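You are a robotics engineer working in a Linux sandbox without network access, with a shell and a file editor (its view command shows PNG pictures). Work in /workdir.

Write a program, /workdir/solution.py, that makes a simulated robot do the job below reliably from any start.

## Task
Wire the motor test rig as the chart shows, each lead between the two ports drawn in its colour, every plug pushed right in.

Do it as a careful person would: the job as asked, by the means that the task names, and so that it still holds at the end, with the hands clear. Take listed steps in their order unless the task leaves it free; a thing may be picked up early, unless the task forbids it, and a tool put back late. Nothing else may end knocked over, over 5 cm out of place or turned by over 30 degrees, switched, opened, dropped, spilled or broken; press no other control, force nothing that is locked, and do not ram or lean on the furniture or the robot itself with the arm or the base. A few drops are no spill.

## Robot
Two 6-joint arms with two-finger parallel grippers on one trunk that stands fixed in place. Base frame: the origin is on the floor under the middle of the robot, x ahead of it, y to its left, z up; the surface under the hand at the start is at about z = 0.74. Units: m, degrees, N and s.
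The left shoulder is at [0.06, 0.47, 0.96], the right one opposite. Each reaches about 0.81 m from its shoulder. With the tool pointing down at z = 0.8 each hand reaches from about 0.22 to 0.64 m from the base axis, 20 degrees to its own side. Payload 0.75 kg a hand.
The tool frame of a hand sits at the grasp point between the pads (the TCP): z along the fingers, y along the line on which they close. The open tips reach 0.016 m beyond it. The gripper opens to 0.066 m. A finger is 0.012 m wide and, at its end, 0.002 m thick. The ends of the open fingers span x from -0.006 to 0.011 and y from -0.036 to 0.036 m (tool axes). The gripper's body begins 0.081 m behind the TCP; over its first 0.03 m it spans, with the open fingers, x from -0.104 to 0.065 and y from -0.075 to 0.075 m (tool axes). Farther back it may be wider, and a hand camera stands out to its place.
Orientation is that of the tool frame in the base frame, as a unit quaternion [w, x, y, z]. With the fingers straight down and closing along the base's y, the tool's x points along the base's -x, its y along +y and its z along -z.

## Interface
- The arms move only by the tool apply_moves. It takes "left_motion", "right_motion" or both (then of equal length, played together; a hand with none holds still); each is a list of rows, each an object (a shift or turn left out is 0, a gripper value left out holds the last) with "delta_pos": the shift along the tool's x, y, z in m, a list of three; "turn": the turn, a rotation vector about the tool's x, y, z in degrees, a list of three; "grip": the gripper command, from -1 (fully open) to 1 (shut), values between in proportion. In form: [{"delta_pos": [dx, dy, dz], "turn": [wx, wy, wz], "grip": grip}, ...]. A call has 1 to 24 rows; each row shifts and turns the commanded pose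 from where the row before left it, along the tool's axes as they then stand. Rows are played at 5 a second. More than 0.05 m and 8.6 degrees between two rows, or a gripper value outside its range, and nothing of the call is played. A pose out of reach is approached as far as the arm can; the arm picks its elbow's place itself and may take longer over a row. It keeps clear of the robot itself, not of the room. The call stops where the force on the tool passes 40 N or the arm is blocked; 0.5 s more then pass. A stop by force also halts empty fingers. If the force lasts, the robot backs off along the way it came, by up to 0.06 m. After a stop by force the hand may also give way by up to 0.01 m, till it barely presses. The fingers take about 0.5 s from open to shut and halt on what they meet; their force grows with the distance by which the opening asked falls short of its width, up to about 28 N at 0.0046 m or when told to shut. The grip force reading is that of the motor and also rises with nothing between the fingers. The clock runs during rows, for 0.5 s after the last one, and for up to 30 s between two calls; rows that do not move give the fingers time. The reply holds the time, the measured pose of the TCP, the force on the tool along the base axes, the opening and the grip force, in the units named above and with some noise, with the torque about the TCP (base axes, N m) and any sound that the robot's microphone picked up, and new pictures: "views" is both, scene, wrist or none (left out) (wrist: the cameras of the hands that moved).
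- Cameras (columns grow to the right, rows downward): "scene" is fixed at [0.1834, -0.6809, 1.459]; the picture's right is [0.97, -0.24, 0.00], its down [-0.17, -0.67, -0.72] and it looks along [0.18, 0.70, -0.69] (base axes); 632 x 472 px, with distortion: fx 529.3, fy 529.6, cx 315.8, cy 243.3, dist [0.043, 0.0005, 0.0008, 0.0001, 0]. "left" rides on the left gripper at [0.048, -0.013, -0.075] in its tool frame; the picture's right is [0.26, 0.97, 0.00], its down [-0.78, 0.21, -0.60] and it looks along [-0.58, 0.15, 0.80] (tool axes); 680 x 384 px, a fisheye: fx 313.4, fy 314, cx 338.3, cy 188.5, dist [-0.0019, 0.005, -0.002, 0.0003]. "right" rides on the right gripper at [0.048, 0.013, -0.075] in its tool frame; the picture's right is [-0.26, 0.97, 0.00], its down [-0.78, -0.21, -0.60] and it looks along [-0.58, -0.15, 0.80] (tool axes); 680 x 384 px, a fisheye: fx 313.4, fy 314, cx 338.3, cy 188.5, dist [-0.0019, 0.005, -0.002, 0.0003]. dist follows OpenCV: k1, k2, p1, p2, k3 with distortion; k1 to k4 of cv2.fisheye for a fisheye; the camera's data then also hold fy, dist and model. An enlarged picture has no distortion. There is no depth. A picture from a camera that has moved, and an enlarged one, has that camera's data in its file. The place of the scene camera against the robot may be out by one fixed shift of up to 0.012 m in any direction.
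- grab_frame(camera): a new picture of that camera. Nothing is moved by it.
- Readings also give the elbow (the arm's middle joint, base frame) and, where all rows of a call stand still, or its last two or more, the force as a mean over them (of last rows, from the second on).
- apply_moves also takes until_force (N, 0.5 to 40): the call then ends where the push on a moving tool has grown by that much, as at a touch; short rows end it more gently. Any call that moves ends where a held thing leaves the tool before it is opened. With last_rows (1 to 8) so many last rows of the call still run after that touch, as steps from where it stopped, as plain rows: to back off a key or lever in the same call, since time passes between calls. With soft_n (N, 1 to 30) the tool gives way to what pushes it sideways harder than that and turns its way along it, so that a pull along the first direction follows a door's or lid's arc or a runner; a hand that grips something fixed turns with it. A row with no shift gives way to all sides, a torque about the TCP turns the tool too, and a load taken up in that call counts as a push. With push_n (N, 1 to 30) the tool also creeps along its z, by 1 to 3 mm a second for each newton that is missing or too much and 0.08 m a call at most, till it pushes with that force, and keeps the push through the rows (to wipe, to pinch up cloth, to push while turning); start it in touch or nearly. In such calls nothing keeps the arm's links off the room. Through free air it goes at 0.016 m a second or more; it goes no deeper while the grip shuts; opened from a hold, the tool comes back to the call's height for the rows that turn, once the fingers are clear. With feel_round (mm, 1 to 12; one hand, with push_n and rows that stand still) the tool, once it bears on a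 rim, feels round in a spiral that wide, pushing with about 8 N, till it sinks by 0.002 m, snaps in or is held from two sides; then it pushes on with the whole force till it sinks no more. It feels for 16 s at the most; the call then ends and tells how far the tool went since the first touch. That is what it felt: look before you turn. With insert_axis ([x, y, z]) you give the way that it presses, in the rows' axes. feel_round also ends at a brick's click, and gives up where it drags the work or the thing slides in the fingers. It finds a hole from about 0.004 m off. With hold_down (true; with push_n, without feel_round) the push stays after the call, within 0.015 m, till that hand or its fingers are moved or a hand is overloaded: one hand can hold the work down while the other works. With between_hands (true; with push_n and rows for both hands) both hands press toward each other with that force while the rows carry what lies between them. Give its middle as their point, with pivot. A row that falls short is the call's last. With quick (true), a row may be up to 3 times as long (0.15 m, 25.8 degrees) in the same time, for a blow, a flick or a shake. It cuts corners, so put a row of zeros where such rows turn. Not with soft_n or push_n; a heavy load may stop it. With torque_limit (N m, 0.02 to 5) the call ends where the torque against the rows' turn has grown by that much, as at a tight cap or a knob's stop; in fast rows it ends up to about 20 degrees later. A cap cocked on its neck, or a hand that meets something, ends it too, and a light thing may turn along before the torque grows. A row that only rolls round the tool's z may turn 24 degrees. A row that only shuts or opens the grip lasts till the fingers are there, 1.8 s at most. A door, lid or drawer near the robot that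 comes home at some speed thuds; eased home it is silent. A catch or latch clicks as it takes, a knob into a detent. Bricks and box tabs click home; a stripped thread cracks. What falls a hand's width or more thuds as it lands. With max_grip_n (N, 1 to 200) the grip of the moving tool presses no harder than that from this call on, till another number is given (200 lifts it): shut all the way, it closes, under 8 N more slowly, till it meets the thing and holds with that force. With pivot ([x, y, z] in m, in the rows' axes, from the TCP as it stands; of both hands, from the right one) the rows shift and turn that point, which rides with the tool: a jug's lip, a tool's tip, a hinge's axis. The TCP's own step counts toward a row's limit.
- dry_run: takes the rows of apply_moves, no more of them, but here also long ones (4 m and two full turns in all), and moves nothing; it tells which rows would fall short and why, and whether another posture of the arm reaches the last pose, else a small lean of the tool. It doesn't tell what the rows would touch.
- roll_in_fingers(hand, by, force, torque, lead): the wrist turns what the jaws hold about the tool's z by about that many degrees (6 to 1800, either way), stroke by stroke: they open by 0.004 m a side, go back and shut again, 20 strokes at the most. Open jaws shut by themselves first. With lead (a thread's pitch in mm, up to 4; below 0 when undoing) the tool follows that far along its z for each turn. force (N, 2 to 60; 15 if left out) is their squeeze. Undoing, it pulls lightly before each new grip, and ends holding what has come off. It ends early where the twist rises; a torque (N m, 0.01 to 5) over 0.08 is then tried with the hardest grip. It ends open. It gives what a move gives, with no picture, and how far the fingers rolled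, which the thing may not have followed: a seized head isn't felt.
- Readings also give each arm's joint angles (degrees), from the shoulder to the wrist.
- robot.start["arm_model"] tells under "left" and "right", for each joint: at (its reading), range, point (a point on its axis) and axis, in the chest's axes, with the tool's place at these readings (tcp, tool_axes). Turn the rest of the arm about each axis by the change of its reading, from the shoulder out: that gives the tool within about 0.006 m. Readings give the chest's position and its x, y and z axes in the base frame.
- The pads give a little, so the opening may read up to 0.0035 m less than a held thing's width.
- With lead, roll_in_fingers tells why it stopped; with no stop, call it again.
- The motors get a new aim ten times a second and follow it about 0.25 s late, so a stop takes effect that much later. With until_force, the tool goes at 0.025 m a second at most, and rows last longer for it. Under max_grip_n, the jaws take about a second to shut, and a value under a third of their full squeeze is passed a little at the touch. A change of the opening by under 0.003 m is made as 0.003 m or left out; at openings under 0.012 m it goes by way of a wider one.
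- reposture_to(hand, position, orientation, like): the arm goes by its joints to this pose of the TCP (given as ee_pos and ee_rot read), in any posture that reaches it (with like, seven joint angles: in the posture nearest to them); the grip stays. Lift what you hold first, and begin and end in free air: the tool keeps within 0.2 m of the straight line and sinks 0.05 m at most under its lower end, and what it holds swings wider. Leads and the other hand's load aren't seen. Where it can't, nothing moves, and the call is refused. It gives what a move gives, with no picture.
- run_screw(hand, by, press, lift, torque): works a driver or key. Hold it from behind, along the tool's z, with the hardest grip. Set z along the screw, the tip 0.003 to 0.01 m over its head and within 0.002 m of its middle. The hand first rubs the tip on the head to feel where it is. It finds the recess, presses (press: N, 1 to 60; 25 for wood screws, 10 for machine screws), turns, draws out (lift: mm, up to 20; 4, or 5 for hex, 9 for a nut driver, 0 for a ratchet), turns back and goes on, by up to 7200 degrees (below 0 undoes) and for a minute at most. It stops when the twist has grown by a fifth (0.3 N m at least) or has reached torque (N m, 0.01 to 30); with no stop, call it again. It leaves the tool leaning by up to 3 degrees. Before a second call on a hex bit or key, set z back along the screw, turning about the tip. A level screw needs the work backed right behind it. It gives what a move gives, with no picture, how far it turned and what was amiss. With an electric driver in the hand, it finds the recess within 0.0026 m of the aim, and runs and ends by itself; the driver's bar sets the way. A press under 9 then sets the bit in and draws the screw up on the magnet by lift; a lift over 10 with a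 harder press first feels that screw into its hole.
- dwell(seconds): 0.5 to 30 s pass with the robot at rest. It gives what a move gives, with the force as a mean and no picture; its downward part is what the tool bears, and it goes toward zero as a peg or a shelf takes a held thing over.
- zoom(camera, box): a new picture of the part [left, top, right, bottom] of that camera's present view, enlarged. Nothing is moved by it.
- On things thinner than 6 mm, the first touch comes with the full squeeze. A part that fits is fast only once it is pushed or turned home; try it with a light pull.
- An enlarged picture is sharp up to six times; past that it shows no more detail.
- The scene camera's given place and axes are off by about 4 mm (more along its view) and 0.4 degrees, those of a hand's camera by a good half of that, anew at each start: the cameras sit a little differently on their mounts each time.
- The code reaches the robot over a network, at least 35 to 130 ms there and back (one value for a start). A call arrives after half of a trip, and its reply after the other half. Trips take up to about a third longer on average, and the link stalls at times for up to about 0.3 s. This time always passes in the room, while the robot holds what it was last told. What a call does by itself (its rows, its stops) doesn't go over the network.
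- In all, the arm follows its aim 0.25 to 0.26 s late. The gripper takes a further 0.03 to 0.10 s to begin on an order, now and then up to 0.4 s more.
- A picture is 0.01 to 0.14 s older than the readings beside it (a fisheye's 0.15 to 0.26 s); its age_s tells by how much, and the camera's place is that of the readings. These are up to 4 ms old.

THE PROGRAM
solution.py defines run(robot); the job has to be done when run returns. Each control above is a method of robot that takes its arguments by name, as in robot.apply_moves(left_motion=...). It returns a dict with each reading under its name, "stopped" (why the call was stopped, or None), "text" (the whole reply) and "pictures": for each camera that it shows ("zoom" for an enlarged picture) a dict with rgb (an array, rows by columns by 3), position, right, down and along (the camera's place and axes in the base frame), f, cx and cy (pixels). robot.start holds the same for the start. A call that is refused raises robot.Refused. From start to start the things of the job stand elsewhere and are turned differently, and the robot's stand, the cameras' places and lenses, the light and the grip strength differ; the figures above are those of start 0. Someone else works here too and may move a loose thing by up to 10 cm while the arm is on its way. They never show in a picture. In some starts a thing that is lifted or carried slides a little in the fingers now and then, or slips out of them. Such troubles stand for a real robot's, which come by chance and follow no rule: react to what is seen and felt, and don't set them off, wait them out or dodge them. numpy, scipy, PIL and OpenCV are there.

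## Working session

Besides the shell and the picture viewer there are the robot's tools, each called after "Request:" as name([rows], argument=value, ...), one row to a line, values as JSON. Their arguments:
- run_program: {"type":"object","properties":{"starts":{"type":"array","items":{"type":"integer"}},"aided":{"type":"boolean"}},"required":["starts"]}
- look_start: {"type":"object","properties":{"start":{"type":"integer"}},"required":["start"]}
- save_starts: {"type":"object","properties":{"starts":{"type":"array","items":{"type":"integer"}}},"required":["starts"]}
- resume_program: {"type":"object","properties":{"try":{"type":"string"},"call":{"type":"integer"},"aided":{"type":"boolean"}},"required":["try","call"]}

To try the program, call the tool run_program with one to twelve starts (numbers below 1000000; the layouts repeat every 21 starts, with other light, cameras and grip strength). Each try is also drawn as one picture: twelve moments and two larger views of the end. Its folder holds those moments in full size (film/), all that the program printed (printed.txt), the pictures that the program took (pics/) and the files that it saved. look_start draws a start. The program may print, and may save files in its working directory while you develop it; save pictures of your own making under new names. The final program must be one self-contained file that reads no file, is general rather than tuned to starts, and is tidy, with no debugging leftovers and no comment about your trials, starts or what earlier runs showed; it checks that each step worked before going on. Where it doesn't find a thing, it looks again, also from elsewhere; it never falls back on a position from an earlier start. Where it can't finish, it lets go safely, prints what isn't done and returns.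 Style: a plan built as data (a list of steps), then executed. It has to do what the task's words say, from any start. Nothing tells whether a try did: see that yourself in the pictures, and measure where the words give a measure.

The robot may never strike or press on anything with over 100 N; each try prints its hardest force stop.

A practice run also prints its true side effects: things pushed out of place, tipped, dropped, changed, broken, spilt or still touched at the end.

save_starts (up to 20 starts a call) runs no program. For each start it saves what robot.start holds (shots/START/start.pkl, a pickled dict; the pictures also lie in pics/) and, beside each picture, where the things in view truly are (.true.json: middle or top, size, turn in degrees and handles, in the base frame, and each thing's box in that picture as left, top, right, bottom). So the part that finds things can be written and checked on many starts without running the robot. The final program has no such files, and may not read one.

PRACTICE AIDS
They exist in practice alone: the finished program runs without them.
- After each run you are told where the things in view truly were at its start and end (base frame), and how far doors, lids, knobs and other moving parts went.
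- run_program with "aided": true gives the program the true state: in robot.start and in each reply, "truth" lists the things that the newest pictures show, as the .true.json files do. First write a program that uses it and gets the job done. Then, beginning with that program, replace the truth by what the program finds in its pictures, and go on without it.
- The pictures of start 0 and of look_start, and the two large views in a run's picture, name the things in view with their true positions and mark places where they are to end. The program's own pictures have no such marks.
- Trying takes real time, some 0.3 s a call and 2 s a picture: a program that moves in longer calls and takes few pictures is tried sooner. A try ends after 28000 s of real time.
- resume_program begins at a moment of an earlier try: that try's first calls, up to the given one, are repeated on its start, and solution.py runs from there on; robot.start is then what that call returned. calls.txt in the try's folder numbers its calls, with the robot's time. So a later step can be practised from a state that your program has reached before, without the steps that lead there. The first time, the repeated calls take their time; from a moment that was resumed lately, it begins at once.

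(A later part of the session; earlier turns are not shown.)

View /workdir/v/a.png

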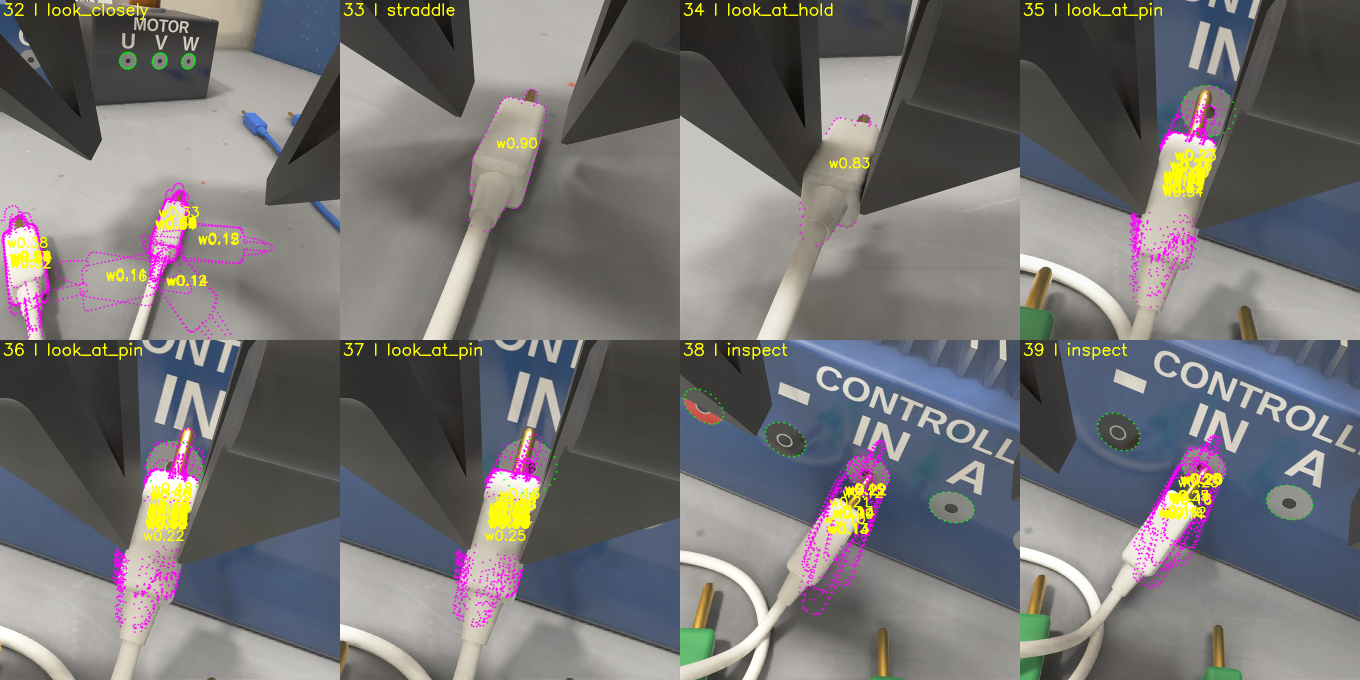

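```bash
cd /workdir && wc -l src/*.py && cat src/a_base.py src/b_view.py
```

```text
  179 src/a_base.py
  467 src/b_view.py
  314 src/c_arm.py
   36 src/d_chart.py
  822 src/e_job.py
   40 src/f_plan.py
 1858 total
"""Wire the motor test rig as its chart shows.

The hand cameras do all the seeing. The rings round the ports serve as landmarks, from
which the rig's place and the arms' joint errors are estimated together. Each plug is
found by its colour and outline, gripped by its body, measured in the fingers, lined up
with its port by sight and pushed until it snaps in; then it is looked at from above. A
lead is hoisted clear of the others before its first plug goes in, so that it comes to
lie on top of them.

Lengths are in m and forces in N. Joint angles and rotation vectors are in radians, other
angles in degrees. A pose is a 4 x 4 matrix.
"""
import itertools
from collections import Counter
from dataclasses import dataclass, replace

import cv2
import numpy as np

X, Y, Z = np.eye(3)
TABLE = 0.74
COLOURS = ("red", "black", "white", "yellow", "green", "blue")

# The ports from left to right: name, distance to the right of the controller's middle,
# colour of the box.
PORTS = (
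    ("SUPPLY +", -0.293, "white"), ("SUPPLY -", -0.253, "white"), ("THROTTLE OUT", -0.158, "yellow"),
    ("CONTROLLER +", -0.0825, "blue"), ("CONTROLLER -", -0.0495, "blue"), ("CONTROLLER IN", -0.0165, "blue"),
    ("CONTROLLER A", 0.0165, "blue"), ("CONTROLLER B", 0.0495, "blue"), ("CONTROLLER C", 0.0825, "blue"),
    ("MOTOR U", 0.165, "dark"), ("MOTOR V", 0.198, "dark"), ("MOTOR W", 0.231, "dark"),
)
PORT_ACROSS = np.array([port[1] for port in PORTS])
PORT_HEIGHT = TABLE + 0.045
RING_RADIUS = 0.008

# A plug's frame sits in the middle of its body, with x along the pin.
BODY_HALF_LENGTH = 0.014
BODY_HALF_WIDTH = 0.006
BODY_ROUNDING = 0.002
SLEEVE_LENGTH = 0.010

# Outline of a fingertip (tool frame, from the inner face of the +y finger): up the front
# edge, across the end, and up the outer rear edge.
FINGER_EDGES = np.array([
    [[-0.0161, 0.004, -0.024], [-0.0017, 0.0, 0.0158]],
    [[-0.0017, 0.0, 0.0158], [0.008, 0.0, 0.016]],
    [[0.008, 0.002, 0.016], [0.013, 0.013, -0.009]],
])
# Sections through a finger: z, x of its front and of its back, thickness.
FINGER_SECTIONS = np.array([(-0.05, -0.026, 0.025, 0.032), (-0.02, -0.015, 0.015, 0.018),
                            (0.0, -0.008, 0.011, 0.009), (0.016, -0.002, 0.008, 0.002)])
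FULL_OPENING = 0.066


class Setback(Exception):
    """A step did not work; it may be tried again."""


class Snag(Setback):
    """The hand, or the lead that it holds, may be caught on something."""


# ---------------------------------------------------------------- geometry

def unit(v):
    return v / np.linalg.norm(v, axis=-1, keepdims=True)


def ramp(x, zero, one):
    return np.clip((x - zero) / (one - zero), 0, 1)


def rotation(vector):
    return cv2.Rodrigues(np.asarray(vector, float))[0]


def rotation_vector(matrix):
    axis = 0.5 * np.array([matrix[2, 1] - matrix[1, 2], matrix[0, 2] - matrix[2, 0], matrix[1, 0] - matrix[0, 1]])
    sine, cosine = np.linalg.norm(axis), (np.trace(matrix) - 1) / 2
    if cosine < -0.99:
        return cv2.Rodrigues(np.ascontiguousarray(matrix))[0].ravel()
    return axis * np.arctan2(sine, cosine) / max(sine, 1e-15)


def about(axis, degrees):
    return rotation(axis * np.radians(degrees))


def pose(position=(0, 0, 0), axes=np.eye(3)):
    result = np.eye(4)
    result[:3, :3], result[:3, 3] = axes, position
    return result


def pose_from_reading(position, quaternion):
    sine = np.linalg.norm(quaternion[1:])
    angle = 2 * np.arctan2(sine, quaternion[0])
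    return pose(position, rotation(np.array(quaternion[1:]) * angle / max(sine, 1e-15)))


def quaternion_of(frame):
    turn = rotation_vector(frame[:3, :3])
    angle = np.linalg.norm(turn)
    return [float(np.cos(angle / 2)), *(turn * np.sin(angle / 2) / max(angle, 1e-15)).tolist()]


def inverse(frame):
    return pose(-frame[:3, :3].T @ frame[:3, 3], frame[:3, :3].T)


def placed(frame, points):
    return np.asarray(points) @ frame[:3, :3].T + frame[:3, 3]


def shifted(frame, shift):
    return pose(frame[:3, 3] + shift, frame[:3, :3])


def difference(target, frame):
    """Shift and turn (base axes) that take a frame to the target."""
    return np.r_[target[:3, 3] - frame[:3, 3], rotation_vector(target[:3, :3] @ frame[:3, :3].T)]


def nudged(frame, step):
    return pose(frame[:3, 3] + step[:3], rotation(step[3:]) @ frame[:3, :3])


def distance(a, b):
    return np.linalg.norm(a[:3, 3] - b[:3, 3])


def leaning(pitch):
    """Tool axes with the fingers down, leaning towards +x by so many degrees."""
    return about(Y, -pitch) @ np.diag([-1.0, 1.0, -1.0])


def grid(first, second, reach_first, reach_second, step):
    a, b = np.meshgrid(np.arange(-reach_first, reach_first + 1e-9, step),
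                       np.arange(-reach_second, reach_second + 1e-9, step))
    return a.reshape(-1, 1) * first + b.reshape(-1, 1) * second


def outline(eye, corners, radius, step):
    """Silhouette of a rounded convex solid: points on it and their outward normals."""
    ahead = unit(corners.mean(0) - eye)
    side = unit(np.cross(ahead, [0.3, 0.5, 0.1]))
    flat = (corners - eye) @ np.c_[side, np.cross(ahead, side)] / ((corners - eye) @ ahead)[:, None]
    hull = corners[cv2.convexHull(flat.astype(np.float32) * 1000, returnPoints=False)[:, 0]]
    following = np.roll(hull, -1, 0)
    sight = unit(hull - eye)
    normals = unit(np.cross(following - eye, hull - eye))
    before = np.roll(normals, 1, 0)
    round_corner = np.cross(sight, before)
    lengths = np.linalg.norm(np.cross(following - hull, sight), axis=1)
    bends = np.arccos(np.clip((normals * before).sum(1), -1, 1))
    points, outward = [], []
    for i in range(len(hull)):
        count = round(lengths[i] / step)
        t = (np.arange(count)[:, None] + 0.5) / max(count, 1)
        points.append(hull[i] + t * (following[i] - hull[i]))
        outward.append(np.tile(normals[i], (count, 1)))
        count = round(1.5 * bends[i] * radius / step)
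        t = (np.arange(count)[:, None] + 0.5) / max(count, 1) * bends[i]
        points.append(np.tile(hull[i], (count, 1)))
        outward.append(before[i] * np.cos(t) + round_corner[i] * np.sin(t))
    outward = np.concatenate(outward)
    return np.concatenate(points) + outward * radius, outward


def robust_solution(rows, offsets, weights, scale, prior, prior_offset):
    """Least squares that gives little weight to offsets more than `scale` off the fit."""
    solution = np.zeros(rows.shape[1])
    for widen in (4, 2, 1, 1, 1, 1):
        kept = weights / (1 + ((offsets - rows @ solution) / (scale * widen)) ** 2) ** 2
        information = rows.T @ (rows * kept[:, None])
        solution = np.linalg.solve(information + prior, rows.T @ (kept * offsets) + prior @ prior_offset)
    return solution, information


# ---------------------------------------------------------------- pictures

class View:
    """A picture of a hand camera, with the pose and opening of the hand that took it."""

    def __init__(self, picture, tool, mount, opening):
        self.rgb = picture["rgb"]
        self.focal = np.array([picture["f"], picture.get("fy", picture["f"])])
        self.middle = np.array([picture["cx"], picture["cy"]])
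        self.lens = np.array(picture["dist"]) if picture.get("model") == "fisheye" else None
        self.mount, self.opening = mount, opening
        self.set_tool(tool)
        self.smooth = cv2.GaussianBlur(self.rgb.astype(np.float32), (0, 0), 0.8)
        self.lab = cv2.cvtColor(self.smooth / 255, cv2.COLOR_RGB2Lab)
        self.cues = {}

    def set_tool(self, tool):
        self.tool = tool
        camera = tool @ self.mount
        self.eye, self.axes = camera[:3, 3], camera[:3, :3]

    def project(self, points):
        local = (np.asarray(points) - self.eye) @ self.axes
        if self.lens is None:
            flat = local[..., :2] / np.maximum(local[..., 2:], 1e-3)
        else:
            radius = np.hypot(local[..., 0], local[..., 1]) + 1e-12
            angle = np.arctan2(radius, local[..., 2])
            bent = angle * np.polyval(np.r_[self.lens[::-1], 1], angle ** 2)
            flat = local[..., :2] * (bent / radius)[..., None]
        return flat * self.focal + self.middle

    def sample(self, points, image):
        pixels = self.project(points).astype(np.float32)
        count = pixels.size // 2
        table = np.zeros((count // 1024 + 1, 1024, 2), np.float32)
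        table.reshape(-1, 2)[:count] = pixels.reshape(-1, 2)
        values = cv2.remap(image, table, None, cv2.INTER_LINEAR, borderMode=cv2.BORDER_REPLICATE)
        return values.reshape((-1,) + image.shape[2:])[:count].reshape(pixels.shape[:-1] + image.shape[2:])

    def pixel_size(self, point):
        return np.linalg.norm(point - self.eye) / self.focal[0]

    def finger_edges(self):
        """For each finger: its edges and the outward normals of the planes of sight through them."""
        for side in (1, -1):
            edges = placed(self.tool, (FINGER_EDGES + Y * self.opening / 2) * [1, side, 1])
            normals = unit(np.cross(edges[:, 0] - self.eye, edges[:, 1] - self.eye))
            within = (edges[0, 0] + edges[2, 1]) / 2 - self.eye
            yield edges, -normals * np.sign(normals @ within)[:, None]

    def shows(self, points, margin=0.006):
        """Which points lie in the picture and clear of the fingers by that angle."""
        pixels, sight = self.project(points), unit(points - self.eye)
        seen = (pixels > 3).all(-1) & (pixels < np.array(self.rgb.shape[1::-1]) - 4).all(-1)
        seen &= sight @ self.axes[:, 2] > 0.5
        for _, normals in self.finger_edges():
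            seen &= (sight @ normals.T).max(-1) > margin
        return seen

    def table_colour(self):
        spots = grid(X, Y, 0.12, 0.2, 0.004) + [self.tool[0, 3] - 0.03, self.tool[1, 3], TABLE]
        colours = self.sample(spots[self.shows(spots, 0.03)], self.smooth) + 3
        colours = colours[colours.min(1) > 0.62 * colours.max(1)]
        if len(colours) < 20:
            return np.full(3, 160.0)
        light = colours.sum(1)
        return np.median(colours[light >= 0.6 * np.percentile(light, 85)], 0)

    def cue(self, name):
        """An image that is about 1 higher on things of that colour than on the table."""
        if not self.cues:
            relative = (self.smooth + 3) / self.table_colour().astype(np.float32)
            r, g, b = cv2.split(relative)
            top = np.maximum(np.maximum(r, g), b)
            light, scale = np.log((r + g + b) / 3), top + 0.08
            warmth = (g - b) / np.maximum(r - b, 0.02)
            self.cues = {
                "red": ramp((r - g) / scale, 0.15, 0.4) * ramp(warmth, 0.45, 0.25),
                "yellow": ramp((np.minimum(r, g) - b) / scale, 0.08, 0.28) * ramp(warmth, 0.4, 0.6),
                "green": ramp((g - np.maximum(r, b)) / scale, 0.08, 0.28),
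                "blue": ramp((b - r) / scale, 0.15, 0.45) * ramp((b - g) / scale, 0.0, 0.15),
                "white": light / 0.3,
                "black": -light / 0.5,
                "brass": ramp((r - b) / scale, 0.1, 0.35) * ramp(warmth, 0.2, 0.4),
                "plain": ramp((top - np.minimum(np.minimum(r, g), b)) / scale, 0.4, 0.22),
            }
        return self.cues[name]

    def edge_offsets(self, points, normals, span, contrast=None):
        """How far along each normal the sharpest edge lies, and its step in colour.

        `contrast(inside, outside)` rates from 0 to 1 how well a pair of places suits the edge sought.
        """
        pixel = self.pixel_size(points.mean(0))
        step = max(span / 20, 0.5 * pixel)
        count = int(span / step) + 3
        places = points[:, None] + normals[:, None] * (np.arange(-count, count + 1) * step)[:, None]
        colours = self.sample(places, self.lab) * [1, 1.5, 1.5]
        slope = np.linalg.norm(colours[:, 2:] - colours[:, :-2], axis=-1)
        rated = slope
        if contrast:
            apart = normals[:, None] * max(2 * pixel, 1.5 * step)
            rated = slope * contrast(places[:, 1:-1] - apart, places[:, 1:-1] + apart)
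        row = np.arange(len(points))
        best = rated[:, 2:-2].argmax(1) + 2
        strength = rated[row, best] * max(1, pixel / step)
        best += np.stack([slope[row, best + k] for k in (-1, 0, 1)]).argmax(0) - 1
        low, peak, high = (slope[row, best + k] for k in (-1, 0, 1))
        fraction = np.clip(0.5 * (low - high) / np.minimum(low - 2 * peak + high, -1e-6), -1, 1)
        return (best + 1 - count + fraction) * step, strength


def camera_offset(view):
    """Where the camera truly sits against the open fingers: a shift in the tool frame, or None."""
    nominal, shade = view.mount, -np.log(view.lab[..., 0] + 5)
    t = np.linspace(0.12, 0.88, 14)[:, None]

    def darker_inside(inside, outside):
        return ramp(view.sample(inside, shade) - view.sample(outside, shade), 0, 0.4)

    def fitted(shift):
        """The shift that fits best near this one, and the share of each finger edge that then matches."""
        for span in (0.004, 0.003, 0.0015, 0.001):
            view.mount = shifted(nominal, shift)
            view.set_tool(view.tool)
            lines = [(a + t * (b - a), np.tile(normal, (len(t), 1)))
                     for edges, normals in view.finger_edges() for (a, b), normal in zip(edges, normals)]
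            points, normals = map(np.concatenate, zip(*lines))
            offsets, strength = view.edge_offsets(points, normals, span, darker_inside)
            rows = -normals @ view.tool[:3, :3]
            change, _ = robust_solution(rows, offsets, np.ones(len(rows)), span / 3, np.eye(3) * 0.01, -shift)
            shift = shift + change
        matched = (np.abs(offsets - rows @ change) < 0.0005) & (strength > 1.5)
        return shift, matched.reshape(len(lines), -1).mean(1)

    guesses = np.array(list(itertools.product((-0.004, 0, 0.004), repeat=3)))
    shift, matches = max(map(fitted, guesses), key=lambda fit: fit[1].mean())
    return shift if np.sort(matches)[1] > 0.6 and matches.mean() > 0.78 else None


# ---------------------------------------------------------------- plugs

@dataclass
class Sighting:
    pose: np.ndarray
    score: float


def pin_size(colour):
    """Length and radius of the pin; the signal lead has a smaller one."""
    return (0.014, 0.00175) if colour == "white" else (0.016, 0.002)


def pin_tip(colour):
    return X * (BODY_HALF_LENGTH + pin_size(colour)[0])


def plug_solids(eye, plug, colour, step):
    """Silhouettes of the body, pin, sleeve and start of the cord."""
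    length, radius = pin_size(colour)
    half = np.array([BODY_HALF_LENGTH, BODY_HALF_WIDTH, BODY_HALF_WIDTH]) - BODY_ROUNDING
    turn = np.linspace(0, 2 * np.pi, 12, endpoint=False)
    circle, rear = np.c_[0 * turn, np.cos(turn), np.sin(turn)], -X * BODY_HALF_LENGTH
    solids = (
        (np.array(list(itertools.product((-1, 1), repeat=3))) * half, BODY_ROUNDING),
< truncated lines 354-382 >
...e outline that has an edge.
    """
    own_axes = np.kron(np.eye(2), guess[:3, :3])
    pixel = view.pixel_size(guess[:3, 3])
    prior = own_axes @ np.diag((max(0.0004, 2 * pixel) / np.array(spread)) ** 2) @ own_axes.T
    plug = guess
    for span in spans:
        span = max(span, 2.5 * pixel)
        points, normals, part = plug_outline(view, plug, colour)
        if len(points) < 25:
            return Sighting(plug, 0.0)

        def contrast(inside, outside):
            body, pin = (view.sample(inside, view.cue(name)) - view.sample(outside, view.cue(name))
                         for name in (colour, "brass"))
            if colour in ("white", "black"):
                body = 2 * np.maximum(body, -0.25 * body)
            return ramp(np.where(part[:, None] == 1, pin, body), -0.1, 0.5)

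        offsets, strength = view.edge_offsets(points, normals, span, contrast)
        weights = ramp(strength, 0.5, 4) * np.where(part == 2, 0.4, 1)
        rows = np.c_[normals, np.cross(points - plug[:3, 3], normals)]
        step, _ = robust_solution(rows, offsets, weights, span / 3, prior, difference(guess, plug))
        plug = nudged(plug, step)
    matched = (np.abs(offsets - rows @ step) < max(0.0003, pixel)) & (strength > 1.5)
    return Sighting(plug, matched.mean())


def plug_spots(view, colour, centre, reach):
    """Places on the table where a patch of the colour is about as wide as a plug."""
    count = round(2 * reach / 0.001) + 1
    spots = (grid(X, Y, reach, reach, 0.001) + [centre[0], centre[1], TABLE + BODY_HALF_WIDTH]).reshape(count, count, 3)
    seen = view.shows(spots, 0.015) & (unit(spots - view.eye)[..., 2] < -0.35)
    cue = np.where(seen, view.sample(spots, view.cue(colour)), -1).astype(np.float32)
    if colour in ("white", "black"):
        cue[~seen] = 9
        disc = cv2.getStructuringElement(cv2.MORPH_ELLIPSE, (35, 35))
        cue = cv2.morphologyEx(cue, cv2.MORPH_TOPHAT, disc) * view.sample(spots, view.cue("plain"))
    found = []
    for level in (0.4, 0.8):
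        depth = cv2.distanceTransform(((cue > level) & seen).astype(np.uint8), cv2.DIST_L2, 5)
        depth = cv2.GaussianBlur(depth, (0, 0), 3)
        for i, j in np.argwhere((depth == cv2.dilate(depth, np.ones((13, 13)))) & (depth > 2.3) & (depth < 13)):
            if all(np.linalg.norm(spots[i, j] - other) > 0.008 for other in found):
                found.append(spots[i, j])
    return found


def match_plug(view, colour, spot, headings, shifts):
    """The best of these headings and shifts for a plug that lies flat near the spot."""
    sight = spot - view.eye
    smear = sight * [1, 1, 0] / abs(sight[2]) * (BODY_HALF_WIDTH - 0.001)
    along, across = np.array([-0.009, -0.003, 0.003, 0.009]), np.array([-0.0048, 0.0048])
    sides = [(np.c_[along, 0 * along + s * BODY_HALF_WIDTH], s * Y) for s in (1, -1)]
    sides += [(np.c_[0 * across + s * BODY_HALF_LENGTH, across], s * X) for s in (1, -1)]
    best = Sighting(None, -1.0)
    for heading in headings:
        axes = about(Z, heading)

        def mean(points, name):
            return view.sample(spot + shifts[:, None] + points, view.cue(name)).mean(1)

        def on_axis(*positions):
            return np.outer(positions, axes[:, 0])

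        steps = []
        for edge, normal in sides:
            normal = axes @ normal
            edge = edge @ axes[:, :2].T + smear * np.sign(smear @ normal)
            steps.append(np.clip(mean(edge - 0.0025 * normal, colour) - mean(edge + 0.0025 * normal, colour), -1, 1))
        fill = mean(on_axis(-0.01, -0.005, 0, 0.005, 0.01), "plain" if colour in ("white", "black") else colour)
        pin = mean(on_axis(0.021, 0.024, 0.026), "brass") - mean(on_axis(0.034, 0.038), "brass")
        cord = np.clip(mean(on_axis(-0.022, -0.028, -0.034), colour) - mean(on_axis(0.034, 0.038), colour), -1, 1)
        scores = fill * (0.4 * np.mean(steps, 0) + 0.2 * np.minimum(*steps[:2]) + 0.25 * pin + 0.15 * cord)
        if scores.max() > best.score:
            best = Sighting(pose(spot + shifts[scores.argmax()], axes), scores.max())
    return best


def heading_of(frame):
    return np.degrees(np.arctan2(frame[1, 0], frame[0, 0]))


LYING_SPREAD = (0.005, 0.005, 0.003, 0.12, 0.08, 0.2)


def fit_lying_plug(view, colour, flat):
    """Fit a plug that lies at about that pose, on the table or tilted on a cord."""
    best = fit_plug(view, colour, flat, LYING_SPREAD)
    if 0.3 < best.score < 0.72:
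        raised = shifted(flat, (view.eye - flat[:3, 3]) * 0.003 / (view.eye[2] - flat[2, 3]))
        tilts = about(Y, 0), about(Y, 13), about(Y, -13), about(X, 25), about(X, -25)
        slid = [flat @ pose(X * along) for along in (0.006, -0.006)]
        for guess in slid + [raised @ pose(axes=tilt) for tilt in tilts]:
            other = fit_plug(view, colour, guess, LYING_SPREAD)
            if other.score - 0.05 > best.score:
                best = Sighting(other.pose, other.score - 0.05)
    return best


def find_plugs(view, colour, spots, expected=()):
    """The plugs of that colour at these spots or as expected, best first. The outline tells which end is the pin."""
    guesses, found, distinct = list(expected), [], []
    for spot in spots:
        first = match_plug(view, colour, spot, range(0, 360, 15), grid(X, Y, 0.008, 0.008, 0.002))
        for turn in (0, 180) if first.score > 0.25 else ():
            headings = heading_of(first.pose) + turn + np.arange(-9, 10, 3)
            guesses.append(match_plug(view, colour, first.pose[:3, 3], headings, grid(X, Y, 0.002, 0.002, 0.001)))
    for guess in guesses:
        fitted = fit_lying_plug(view, colour, guess.pose)
        found.append(Sighting(fitted.pose, 0.7 * fitted.score + 0.3 * guess.score))
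    for plug in sorted(found, key=lambda plug: -plug.score):
        if all(distance(plug.pose, other.pose) > 0.011 for other in distinct):
            distinct.append(plug)
    return distinct


def overlaid_share(view, colour, plug):
    """The share of a plug's top that is hidden by the cord of another lead."""
    top = placed(plug, grid(X, Y, 0.012, 0.003, 0.001) + 0.005 * Z)
    top = top[view.shows(top, 0.01)]
    if colour in ("white", "black"):
        dark = view.sample(top, view.cue("black"))
        foreign = (view.sample(top, view.cue("plain")) < 0.2) | (dark > 1.6 if colour == "white" else dark < 0.3)
    else:
        foreign = view.sample(top, view.cue(colour)) < 0.3
    return foreign.sum() / max(len(top), 40)


class Clutter:
    """Maps of the cords and plugs of each colour that lie on the table round a point."""
    REACH, CELL = 0.16, 0.001
    UNSEEN = 0.15  # how covered a place counts that the picture does not show

    def __init__(self, view, centre):
        self.middle = np.array(centre[:2])
        self.count = round(2 * self.REACH / self.CELL) + 1
        spots = grid(X, Y, self.REACH, self.REACH, self.CELL) + [*self.middle, TABLE + 0.002]
        spots = spots.reshape(self.count, self.count, 3)
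        seen = view.shows(spots, 0.02)
        self.maps = {}
        for colour in COLOURS:
            cue = view.sample(spots, view.cue(colour))
            if colour in ("white", "black"):
                disc = cv2.getStructuringElement(cv2.MORPH_ELLIPSE, (19, 19))
                ridge = cv2.morphologyEx(np.where(seen, cue, 9).astype(np.float32), cv2.MORPH_TOPHAT, disc)
                usual = cv2.medianBlur(np.clip(128 + 25 * cue, 0, 255).astype(np.uint8), 41) / 25 - 128 / 25
                cue = 0.55 * np.minimum(ridge, cue - usual) * view.sample(spots, view.cue("plain"))
            things = cv2.morphologyEx((cue > 0.5).astype(np.uint8), cv2.MORPH_OPEN, np.ones((2, 2)))
            self.maps[colour] = np.where(seen, things, self.UNSEEN)

    def share(self, plug, along, across, but=None):
        """The share of two strips, left and right of a plug's axis, that is covered by any colour but one."""
        strip = grid(X, Y, np.ptp(along) / 2, np.ptp(across) / 2, 0.0015) + [np.mean(along), np.mean(across), 0]
        points = placed(plug, np.r_[strip, strip * [1, -1, 1]])
        cells = ((points[:, :2] - self.middle + self.REACH) / self.CELL).round().astype(int)
        columns, rows = np.clip(cells, 0, self.count - 1).T
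        return np.max([self.maps[colour][rows, columns] for colour in COLOURS if colour != but], 0).mean()

    def round_plug(self, place, but):
        """How much would be in the way of a plug laid at about that place and of fingers beside it."""
        return self.share(place, (-0.02, 0.024), (0, 0.021), but) + self.share(place, (-0.036, 0.04), (0, 0.039), but)


# ---------------------------------------------------------------- port rings

def ring_candidates(view):
    """Ring-like patches on upright planes ahead: (score, direction, box colour, is it red)."""
    radius = np.hypot(*np.mgrid[-14:15, -14:15])
    bands = [((radius >= a) & (radius <= b)).astype(np.float32) for a, b in ((0, 1.5), (4, 6.6), (9.8, 11.5))]
    y, z = np.meshgrid(np.arange(0.6, -0.45, -0.001), np.arange(0.86, 0.71, -0.001))
    balanced = np.clip(0.63 * view.smooth / view.table_colour(), 0, 1).astype(np.float32)
    lab, found = cv2.cvtColor(balanced, cv2.COLOR_RGB2Lab), []
    for x in (0.44, 0.47, 0.5, 0.535, 0.57, 0.61):
        points = np.stack([0 * y + x, y, z], -1)
        colours = view.sample(points, lab)
        hole, ring, panel = (cv2.filter2D(colours, -1, band / band.sum()) for band in bands)
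        unevenness = sum(cv2.filter2D((colours ** 2).sum(-1), -1, band / band.sum()) - (mean ** 2).sum(-1)
                         for band, mean in zip(bands[1:], (ring, panel)))
        holed = np.maximum(ramp((ring - hole)[..., 0] / (ring[..., 0] + 5), 0, 0.15), (panel - ring)[..., 0] > 5)
        score = np.linalg.norm(ring - panel, axis=-1) / np.sqrt(np.maximum(unevenness, 0) + 6) * holed
        score *= view.shows(points) & (unit(points - view.eye)[..., 0] > 0.4)
        for i, j in np.argwhere((score == cv2.dilate(score, np.ones((9, 9)))) & (score > 2.5)):
            light, _, yellowness = panel[i, j]
            box = "blue" if yellowness < -4.5 else "yellow" if yellowness > 18 else "white" if light > 28 else "dark"
            found.append((score[i, j], unit(points[i, j] - view.eye), box, ring[i, j, 1] > 10))
    distinct = []
    for candidate in sorted(found, key=lambda candidate: -candidate[0]):
        if all(np.linalg.norm(candidate[1] - other[1]) > 0.025 for other in distinct):
            distinct.append(candidate)
    return distinct[:18]


def find_port_row(view, expected, tolerance):
    """Match the row of ports to the ring-like patches: their places, not far off the expected ones, or None."""
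    candidates = ring_candidates(view)
    if len(candidates) < 4:
        return None
    sight = np.array([candidate[1] for candidate in candidates])
    worth = np.array([[min(score, 5) * (box == port_box) * (red == name.endswith("+")) for name, _, port_box in PORTS]
                      for score, _, box, red in candidates])
    guesses = [(a, i, b, j, turn) for (a, i), (b, j) in itertools.product(np.argwhere(worth > 0), repeat=2)
               if j > i and sight[a] @ sight[b] < 0.999 for turn in range(-16, 17, 2)]
    if not guesses:
        return None
    a, i, b, j, turn = np.array(guesses).T
    normal = unit(np.cross(sight[a], sight[b]))
    along = np.c_[np.sin(np.radians(turn)), -np.cos(np.radians(turn)), 0 * turn]
    tilt = (along * normal).sum(1)
    along = unit(along - normal * tilt[:, None])
    reach = ((np.cross(sight[b], along) * normal).sum(1) * (PORT_ACROSS[j] - PORT_ACROSS[i])
             / (np.cross(sight[a], sight[b]) * normal).sum(1))
    rows = (sight[a] * reach[:, None])[:, None] + (PORT_ACROSS - PORT_ACROSS[i][:, None])[..., None] * along[:, None]
    rows = rows[(np.abs(tilt) < 0.17) & (reach > 0) & (np.abs(view.eye[2] + rows[:, 5, 2] - PORT_HEIGHT) < 0.05)]
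    nearest = np.linalg.norm(expected - view.eye, axis=1).argmin()
    rows = rows[np.linalg.norm(np.cross(unit(rows[:, nearest]), expected[nearest] - view.eye), axis=1) < tolerance]
    if not len(rows):
        return None
    miss = np.sqrt(np.maximum((rows ** 2).sum(-1, keepdims=True) - (rows @ sight.T) ** 2, 0))
    support = (worth.T * ramp(miss, 0.005, 0.001)).max(2).sum(1)
    best = rows[support.argmax()]
    rivals = support[np.linalg.norm(np.cross(unit(rows), best), axis=-1).max(1) > 0.015]
    return view.eye + best if support.max() > max(16, rivals.max(initial=0) + 2) else None


def measure_ring(view, centre, axes, search, solids=()):
    """Find a port's ring near that place, on a panel with these axes: centre and covariance, or None."""
    turn = np.linspace(0, 2 * np.pi, 90, endpoint=False)
    spokes = np.outer(np.cos(turn), axes[:, 1]) + np.outer(np.sin(turn), axes[:, 2])
    sight = unit(centre - view.eye)
    pixel = view.pixel_size(centre)
    blur = pixel / max(sight @ axes[:, 0], 0.1)
    if blur > 0.0022:
        return None

    def visible(points):
        return view.shows(points, 0.01) & clear_of(view.eye, solids, points, 0.001)

    shifts = grid(axes[:, 1], axes[:, 2], search, search, 0.0005)
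    rim = centre + shifts[:, None] + spokes[::2] * RING_RADIUS
    apart = spokes[::2] * max(0.0007, 1.2 * blur)
    seen = visible(rim)[..., None]
    steps = (view.sample(rim - apart, view.lab) - view.sample(rim + apart, view.lab)) * seen
    mean = steps.sum(1) / np.maximum(seen.sum(1), 1)
    scatter = (((steps - mean[:, None]) * seen) ** 2).sum((1, 2)) / np.maximum(seen.sum((1, 2)), 1)
    score = np.linalg.norm(mean, axis=1) / np.sqrt(scatter + 16) * np.sqrt(seen.mean((1, 2)))
    if score.max() < 0.7:
        return None
    start = centre = centre + shifts[score.argmax()]
    tint = view.lab @ (unit(mean[score.argmax()]) / np.linalg.norm(mean[score.argmax()])).astype(np.float32)

    def contrast(inside, outside):
        return ramp(view.sample(inside, tint) - view.sample(outside, tint), 0, 0.6)

    for span in (0.0015, 0.001, 0.0007):
        span = max(span, 2 * pixel)
        points = centre + spokes * RING_RADIUS
        seen = visible(points)
        if seen.mean() < 0.3:
            return None
        normals = unit(np.cross(np.cross(axes[:, 0], spokes[seen]), points[seen] - view.eye))
        offsets, strength = view.edge_offsets(points[seen], normals, span, contrast)
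        shift, information = robust_solution(normals, offsets, ramp(strength, 0.3, 2), span / 3,
                                             np.eye(3) * (pixel / 0.01) ** 2, start - centre)
        centre = centre + shift
    matched = np.abs(offsets - normals @ shift) < max(0.0002, 0.7 * pixel)
    if matched.mean() < 0.7 or matched.sum() < 25:
        return None
    floor = np.eye(3) * (0.0001 ** 2 + (0.15 * pixel) ** 2)
    floor += np.outer(sight, sight) * (0.008 * np.linalg.norm(centre - view.eye)) ** 2
    return centre, np.linalg.inv(information + 1e-6 * np.eye(3)) * pixel ** 2 + floor
```

```bash
cd /workdir && cat src/c_arm.py src/d_chart.py
```

```text
# ---------------------------------------------------------------- arms

JOINTS = [0, 1, 3, 4, 5, 6]  # the third joint reading belongs to no joint
JOINT_ERROR = np.radians([1.0, 0.7, 0.9, 2.2, 1.8, 2.2])  # how far a reading is off for good
JOINT_SLACK = np.radians([0.2, 0.06, 0.08, 0.06, 0.09, 0.06])  # and how far from pose to pose
JOINT_STIFFNESS = np.array([160, 90, 400, 80, 190, 14])  # N m per radian
FRAME_FRONT, FRAME_TOP = 0.253, 0.865  # a hand that is lower keeps its heel ahead of the robot's own frame


class Arm:
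    """One arm. Poses given to it and taken from it are true ones, with its errors allowed for."""

    def __init__(self, robot, name):
        start, model = robot.start, robot.start["arm_model"][name]
        chest = pose(start["chest position"], np.array(start["chest axes"]).T)
        self.robot, self.name, self.side = robot, name, 1 if name == "left" else -1
        self.model_angles = np.radians(model["at"])[JOINTS]
        self.limits = np.radians(model["range"])[JOINTS]
        self.pivots = placed(chest, model["point"])[JOINTS]
        self.hinges = unit(np.array(model["axis"])[JOINTS] @ chest[:3, :3].T)
        u, _, v = np.linalg.svd(chest[:3, :3] @ np.array(model["tool_axes"]).T)
        self.model_tool = pose(placed(chest, model["tcp"]), u @ v)
        self.error = np.zeros(9)  # of the six joints, then of the tool's place
        self.slack = np.zeros(6)
        self.lag_bias = np.zeros((2, 6))
        self.rising = np.ones(6, bool)
        self.adrift = True  # whether the commanded pose is known only roughly
        self.pushing = 0 * X  # the force that the present command is meant to exert
        self.heard = ""
        self.read(start)
        self.command = self.forward(self.angles)[0]
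        picture = start["pictures"][name]
        self.given_mount = inverse(self.command) @ self.camera_pose(picture)
        self.mount = self.given_mount
        self.finder = View(picture, self.tool, self.mount, self.opening)

    @staticmethod
    def camera_pose(picture):
        u, _, v = np.linalg.svd(np.array([picture["right"], picture["down"], picture["along"]]).T)
        return pose(picture["position"], u @ v)

    def read(self, reply):
        measured = pose_from_reading(reply[self.name + "_ee_pos"], reply[self.name + "_ee_rot"])
        self.angles = self.solve(measured, np.radians(reply[self.name + "_joint angles"])[JOINTS])
        self.opening = reply[self.name + "_finger_gap"]
        self.heard += reply.get("heard") or ""

    def forward(self, angles):
        """The tool's pose at these joint angles, and its Jacobian."""
        axes, shift, hinges, pivots = np.eye(3), np.zeros(3), [], []
        for hinge, pivot, angle in zip(self.hinges, self.pivots, angles - self.model_angles):
            hinges.append(axes @ hinge)
            pivots.append(axes @ pivot + shift)
            axes = axes @ rotation(hinge * angle)
            shift = pivots[-1] - axes @ pivot
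        tool = pose(shift, axes) @ self.model_tool
        return tool, np.c_[np.cross(hinges, tool[:3, 3] - pivots), hinges].T

    def solve(self, target, angles):
        """The joint angles next to the given ones that come nearest to the target."""
        for _ in range(30):
            tool, jacobian = self.forward(angles)
            miss = difference(target, tool)
            if np.abs(miss).max() < 1e-5:
                break
            step = np.linalg.solve(jacobian.T @ jacobian + 1e-5 * np.eye(6), jacobian.T @ miss)
            angles = angles + step * min(1, 0.4 / np.abs(step).max())
        return angles

    def true_pose(self, angles):
        return self.forward(angles + self.error[:6] + self.slack)[0] @ pose(self.error[6:])

    @property
    def tool(self):
        return self.true_pose(self.angles)

    def angles_for(self, target, near):
        """The joint readings with the tool truly at the target, or None if it gets no nearer than a centimetre."""
        offset = self.error[:6] + self.slack
        angles = self.solve(target @ pose(-self.error[6:]), near + offset) - offset
        angles = np.clip(angles, self.limits[:, 0] + 0.03, self.limits[:, 1] - 0.03)
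        return angles if (np.abs(difference(target, self.true_pose(angles))) < [0.01] * 3 + [0.05] * 3).all() else None

    def wrist_reach(self, target):
        """Distance from the shoulder to the wrist with the tool at the target."""
        wrist = placed(target @ inverse(self.model_tool), self.pivots[4])
        return np.linalg.norm(wrist - self.pivots[1])

    def posture(self, target):
        """The joint readings for the target with the elbow up and the wrist untwisted, or None."""
        if self.wrist_reach(target) > 0.59:
            return None
        home, radial = (tool[:3, 3] - self.pivots[1] for tool in (self.model_tool, target))
        swing = np.arctan2(radial[1], radial[0]) - np.arctan2(home[1], home[0])
        twist = np.arctan2(-target[0, 1], target[1, 1]) - swing
        near = self.model_angles.copy()
        near[0] += swing * np.sign(self.hinges[0, 2])
        near[5] = (near[5] + twist * np.sign(self.hinges[5, 2]) + np.pi) % (2 * np.pi) - np.pi
        return self.angles_for(target, near)

    def strain(self, target):
        """How awkward a pose is: 0 is easy, over 1 is best avoided, infinite is out of reach."""
        angles = self.posture(target)
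        if angles is None or ((angles < self.limits[:, 0] + 0.05) | (angles > self.limits[:, 1] - 0.05)).any():
            return np.inf
        _, _, elbow, _, bend, twist = np.degrees(angles)
        heel = placed(self.forward(angles)[0], -0.065 * Z)
        room = heel[0] - FRAME_FRONT if target[2, 3] < FRAME_TOP else 1
        if room < 0 or elbow > 152:
            return np.inf
        excess = ((self.wrist_reach(target) - 0.53) / 0.04, (28 - bend) / 14, (abs(twist) - 150) / 15,
                  (elbow - 142) / 8, (0.015 - room) / 0.015)
        return (np.maximum(excess, 0) ** 2).sum()

    def lag(self, angles, rising):
        """How far the joints come to rest from their command, by weight and friction."""
        reach = self.wrist_reach(self.forward(angles)[0])
        when_rising = np.radians([-0.13, -0.15 + 0.75 * reach, 0.0, -0.15, -0.2, -0.1]) + self.lag_bias[1]
        when_falling = np.radians([0.13, 0.55 + 3.95 * reach, 0.5, 0.15, 0.33, 0.1]) + self.lag_bias[0]
        return np.where(rising, when_rising, when_falling)

    def path_to(self, targets, step):
        path, start, angles = [], self.tool, self.angles
        for target in targets:
            way = difference(target, start)
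            count = int(max(np.linalg.norm(way[:3]), 0.22 * np.linalg.norm(way[3:])) / step) + 1
            for i in range(1, count + 1):
                angles = self.angles_for(nudged(start, way * i / count), angles)
                if angles is None:
                    raise Setback(f"the {self.name} arm cannot reach")
                path.append(angles)
            start = target
        return path

    def commands_for(self, path):
        """The commands under which the soft joints follow the path."""
        commands, before = [], self.angles
        for angles in path:
            self.rising = np.where(np.abs(angles - before) > 3e-4, angles > before, self.rising)
            commands.append(angles - self.lag(angles, self.rising))
            before = angles
        return commands

    def move(self, *targets, step=0.025, opening=None, free=True):
        """Go in straight lines through the targets. `free` says that nothing will be touched."""
        path = self.path_to(targets, step)
        self.play(self.commands_for(path), opening=opening)
        if free and not self.adrift:
            miss = np.clip(self.angles - path[-1], -0.012, 0.012)
            self.lag_bias += 0.4 * miss
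            self.lag_bias[self.rising.astype(int), range(6)] += 0.2 * miss
            shared = np.clip(self.lag_bias.mean(0), -0.06, 0.06)
            self.lag_bias = shared + np.clip(self.lag_bias - self.lag_bias.mean(0), -0.008, 0.008)

    def push(self, targets, point, force):
        """Pass through the targets while the force exerted at a point of the tool changes to this one."""
        path = self.path_to(targets, 0.002 if len(targets) == 1 else 0.01)
        path += path[-1:] * (4 - len(path))
        commands, before = self.commands_for(path), self.pushing
        for i, (command, angles) in enumerate(zip(commands, path)):
            exerted = before + (force - before) * min(1, (i + 1) / 4)
            tool, jacobian = self.forward(angles + self.error[:6])
            command += jacobian.T @ np.r_[exerted, np.cross(tool[:3, :3] @ point, exerted)] / JOINT_STIFFNESS
        self.play(commands)
        self.pushing = force

    def play(self, commands, opening=None, rest=1):
        """Set the fingers' opening, then send joint commands as rows, followed by rows of rest."""
        rows, poses, last = [], [], self.command
        self.pushing = 0 * X
        if opening is not None:
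            rows, poses = [{"grip": 1 - 2 * opening / FULL_OPENING}], [last]
        for angles in commands:
            way, start = difference(self.forward(angles)[0], last), last
            count = int(max(np.linalg.norm(way[:3]) / 0.047, np.linalg.norm(way[3:]) / 0.14)) + 1
            for i in range(1, count + 1):
                following = nudged(start, way * i / count)
                change = inverse(last) @ following
                rows.append({"delta_pos": change[:3, 3].tolist(),
                             "turn": np.degrees(rotation_vector(change[:3, :3])).tolist()})
                poses.append(following)
                last = following
        rows += [{} for _ in range(rest)]
        poses += [last] * rest
        for first in range(0, len(rows), 24):
            reply = self.robot.apply_moves(**{self.name + "_motion": rows[first:first + 24]})
            self.read(reply)
            self.command = poses[first:first + 24][-1]
            if reply["stopped"] or "out of reach" in reply["text"]:
                lag = 0 if reply["stopped"] else self.lag(self.angles, self.rising)
                self.command, self.adrift = self.forward(self.angles - lag)[0], True
                raise Snag(f"the {self.name} arm was stopped: {reply['stopped'] or 'out of reach'}")

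    def settle_command(self):
        """In free air, command the present pose outright, so that later rows start from a known one."""
        here, like = self.forward(self.angles)[0], np.insert(np.degrees(self.angles), 2, 0)
        try:
            reply = self.robot.reposture_to(hand=self.name, position=here[:3, 3].tolist(),
                                            orientation=quaternion_of(here), like=like.tolist())
        except self.robot.Refused:
            return
        self.read(reply)
        self.command, self.adrift = here, bool(reply["stopped"])

    def grip(self, opening):
        self.play([], opening=opening, rest=2)

    def look(self, point=None, half_width=None):
        """A picture of this hand's camera: the whole one, or enlarged about a point."""
        if point is None:
            picture = self.robot.grab_frame(camera=self.name)["pictures"][self.name]
        else:
            self.finder.mount = self.mount
            self.finder.set_tool(self.tool)
            size = np.array(self.finder.rgb.shape[1::-1])
            half = min(half_width / self.finder.pixel_size(point), size[1] / 2)
            middle = np.clip(self.finder.project(point), half, size - half)
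            box = np.r_[middle - half, middle + half].round().astype(int).tolist()
            picture = self.robot.zoom(camera=self.name, box=box)["pictures"]["zoom"]
        self.angles = self.solve(self.camera_pose(picture) @ inverse(self.given_mount), self.angles)
        return View(picture, self.tool, self.mount, self.opening)


# ---------------------------------------------------------------- the rig as a landmark

class Rig:
    """Kalman filter over the rig's place (x, y, heading) and both arms' errors."""

    def __init__(self, arms):
        self.state = np.r_[0.5, 0.05, 0.0, np.zeros(18)]
        self.covariance = np.diag(np.r_[0.2, 0.3, 0.15, np.tile(np.r_[JOINT_ERROR, [0.0015] * 3], 2)] ** 2)
        self.share = {arm: slice(3 + 9 * i, 12 + 9 * i) for i, arm in enumerate(arms)}

    @property
    def frame(self):
        """At table height under the controller's middle, with x into the panels."""
        return pose([*self.state[:2], TABLE], rotation(Z * self.state[2]))

    def port(self, index):
        return self.frame @ pose([0, -PORT_ACROSS[index], PORT_HEIGHT - TABLE])

    def ring_rows(self, arm, index):
        """How a port's place, as the arm sees it, changes with the state and the joints' slack."""
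        tool, jacobian = arm.forward(arm.angles + arm.error[:6] + arm.slack)
        place = self.port(index)[:3, 3]
        by_joint = -jacobian[:3] - np.cross(jacobian[3:].T, place - tool[:3, 3]).T
        rows = np.zeros((3, len(self.state) + 6))
        rows[:, :3] = np.c_[X, Y, np.cross(Z, place - self.frame[:3, 3])]
        rows[:, self.share[arm]] = np.c_[by_joint, -tool[:3, :3]]
        rows[:, -6:] = by_joint
        return rows

    def covariance_with_slack(self):
        covariance = np.diag(np.r_[0 * self.state, JOINT_SLACK ** 2])
        covariance[:-6, :-6] = self.covariance
        return covariance

    def observe(self, arm, view, ports=range(len(PORTS)), solids=()):
        """Measure the rings in a new picture and learn from them; returns the ports seen."""
        covariance = self.covariance_with_slack()
        rows = {index: self.ring_rows(arm, index) for index in ports}
        doubt = {index: np.sqrt(np.diag(row @ covariance @ row.T)[1:].max()) for index, row in rows.items()}
        places = [self.port(index)[:3, 3] for index in range(len(PORTS))]
        if min(doubt.values(), default=0) > 0.004:
            places = find_port_row(view, np.array(places), 0.005 + 3 * np.array(list(doubt.values())).max())
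            if places is None:
                return []
            doubt = dict.fromkeys(ports, 0.001)
        rings = {}
        for index in ports:
            if doubt[index] < 0.005 and view.shows(places[index], -0.03):
                ring = measure_ring(view, places[index], self.frame[:3, :3], 0.002 + 2 * doubt[index], solids)
                if ring:
                    to_tool = inverse(view.tool)
                    rings[index] = placed(to_tool, ring[0]), to_tool[:3, :3] @ ring[1] @ view.tool[:3, :3]
        while rings:
            worst = self.learn(arm, rings)
            if worst is None:
                break
            del rings[worst]
        view.set_tool(arm.tool)
        return list(rings)

    def learn(self, arm, rings):
        """Update the filter, unless a ring does not fit: then only say which it is."""
        before, slack = np.r_[self.state, np.zeros(6)], arm.slack
        prior = np.linalg.inv(self.covariance_with_slack())
        estimate = before
        for _ in range(5):
            self.adopt(arm, estimate)
            information, pull, misfit = prior.copy(), prior @ (before - estimate), {}
            tool = arm.tool
            for index, (centre, covariance) in rings.items():
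                rows = self.ring_rows(arm, index)
                weight = np.linalg.inv(tool[:3, :3] @ covariance @ tool[:3, :3].T)
                miss = placed(tool, centre) - self.port(index)[:3, 3]
                information += rows.T @ weight @ rows
                pull += rows.T @ weight @ miss
                misfit[index] = miss @ weight @ miss
            estimate = estimate + np.linalg.solve(information, pull)
        worst = max(misfit, key=misfit.get)
        if misfit[worst] > 25 or (estimate - before) @ prior @ (estimate - before) > 60:
            self.adopt(arm, np.r_[before[:-6], slack])
            return worst
        self.adopt(arm, estimate)
        self.covariance = np.linalg.inv(information)[:-6, :-6]
        return None

    def adopt(self, arm, estimate):
        self.state, arm.slack = estimate[:-6], estimate[-6:]
        for each, share in self.share.items():
            each.error = self.state[share]


# ---------------------------------------------------------------- the chart

CHART = pose([0.2, 0.025, 0.2], about(Y, 25))  # roughly, in the rig's frame, with x into the board
INKS = {"red": (0.9, 0.33, 0.3), "black": (0.27, 0.27, 0.28), "white": (0.92, 0.92, 0.92),
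        "yellow": (0.97, 0.83, 0.3), "green": (0.3, 0.62, 0.38), "blue": (0.33, 0.47, 0.78)}


def wiring_on_chart(view, board):
    """The two ports of each colour, or None.

    The chart has a row of dots, one for each port from left to right, and from each a
    line in its lead's colour runs down. The board is sampled at a millimetre a pixel.
    """
    width, height = 521, 301
    points = placed(board, grid(-Y, -Z, (width - 1) / 2000, (height - 1) / 2000, 0.001)).reshape(height, width, 3)
    flat = view.sample(points, view.smooth)
    paper = cv2.blur(cv2.dilate(flat, np.ones((21, 21))), (21, 21))
    ink = flat / (paper + 1)
    light = cv2.GaussianBlur(ink.max(-1), (0, 0), 1.2)
    around = np.minimum.reduce([np.roll(light, 9, 1), np.roll(light, -9, 1), np.roll(light, 7, 0)])
    dots = cv2.GaussianBlur(around - light, (0, 0), 1.2)
    below = cv2.blur(np.roll(ink, -12, 0), (3, 5))
    names = np.linalg.norm(below[:, :, None] - np.array(list(INKS.values())), axis=-1).argmin(-1)
    columns, votes = np.arange(width), Counter()
    for level, slope in itertools.product(range(30, height - 30), np.arange(-0.1, 0.101, 0.005)):
        rows = (level + slope * (columns - width // 2)).round().astype(int)
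        profile = dots[rows, columns]
        peaks = np.flatnonzero((profile > 0.2) & (profile == cv2.dilate(profile, np.ones((21, 1))).ravel()))
        lines = names[rows[peaks], peaks]
        if (np.bincount(lines, minlength=len(INKS)) == 2).all():
            votes[tuple(lines)] += 1
    if not votes or max(votes.values()) < max(4, 0.8 * sum(votes.values())):
        return None
    lines = np.array(max(votes, key=votes.get))
    return {colour: tuple(np.flatnonzero(lines == i).tolist()) for i, colour in enumerate(INKS)}
```

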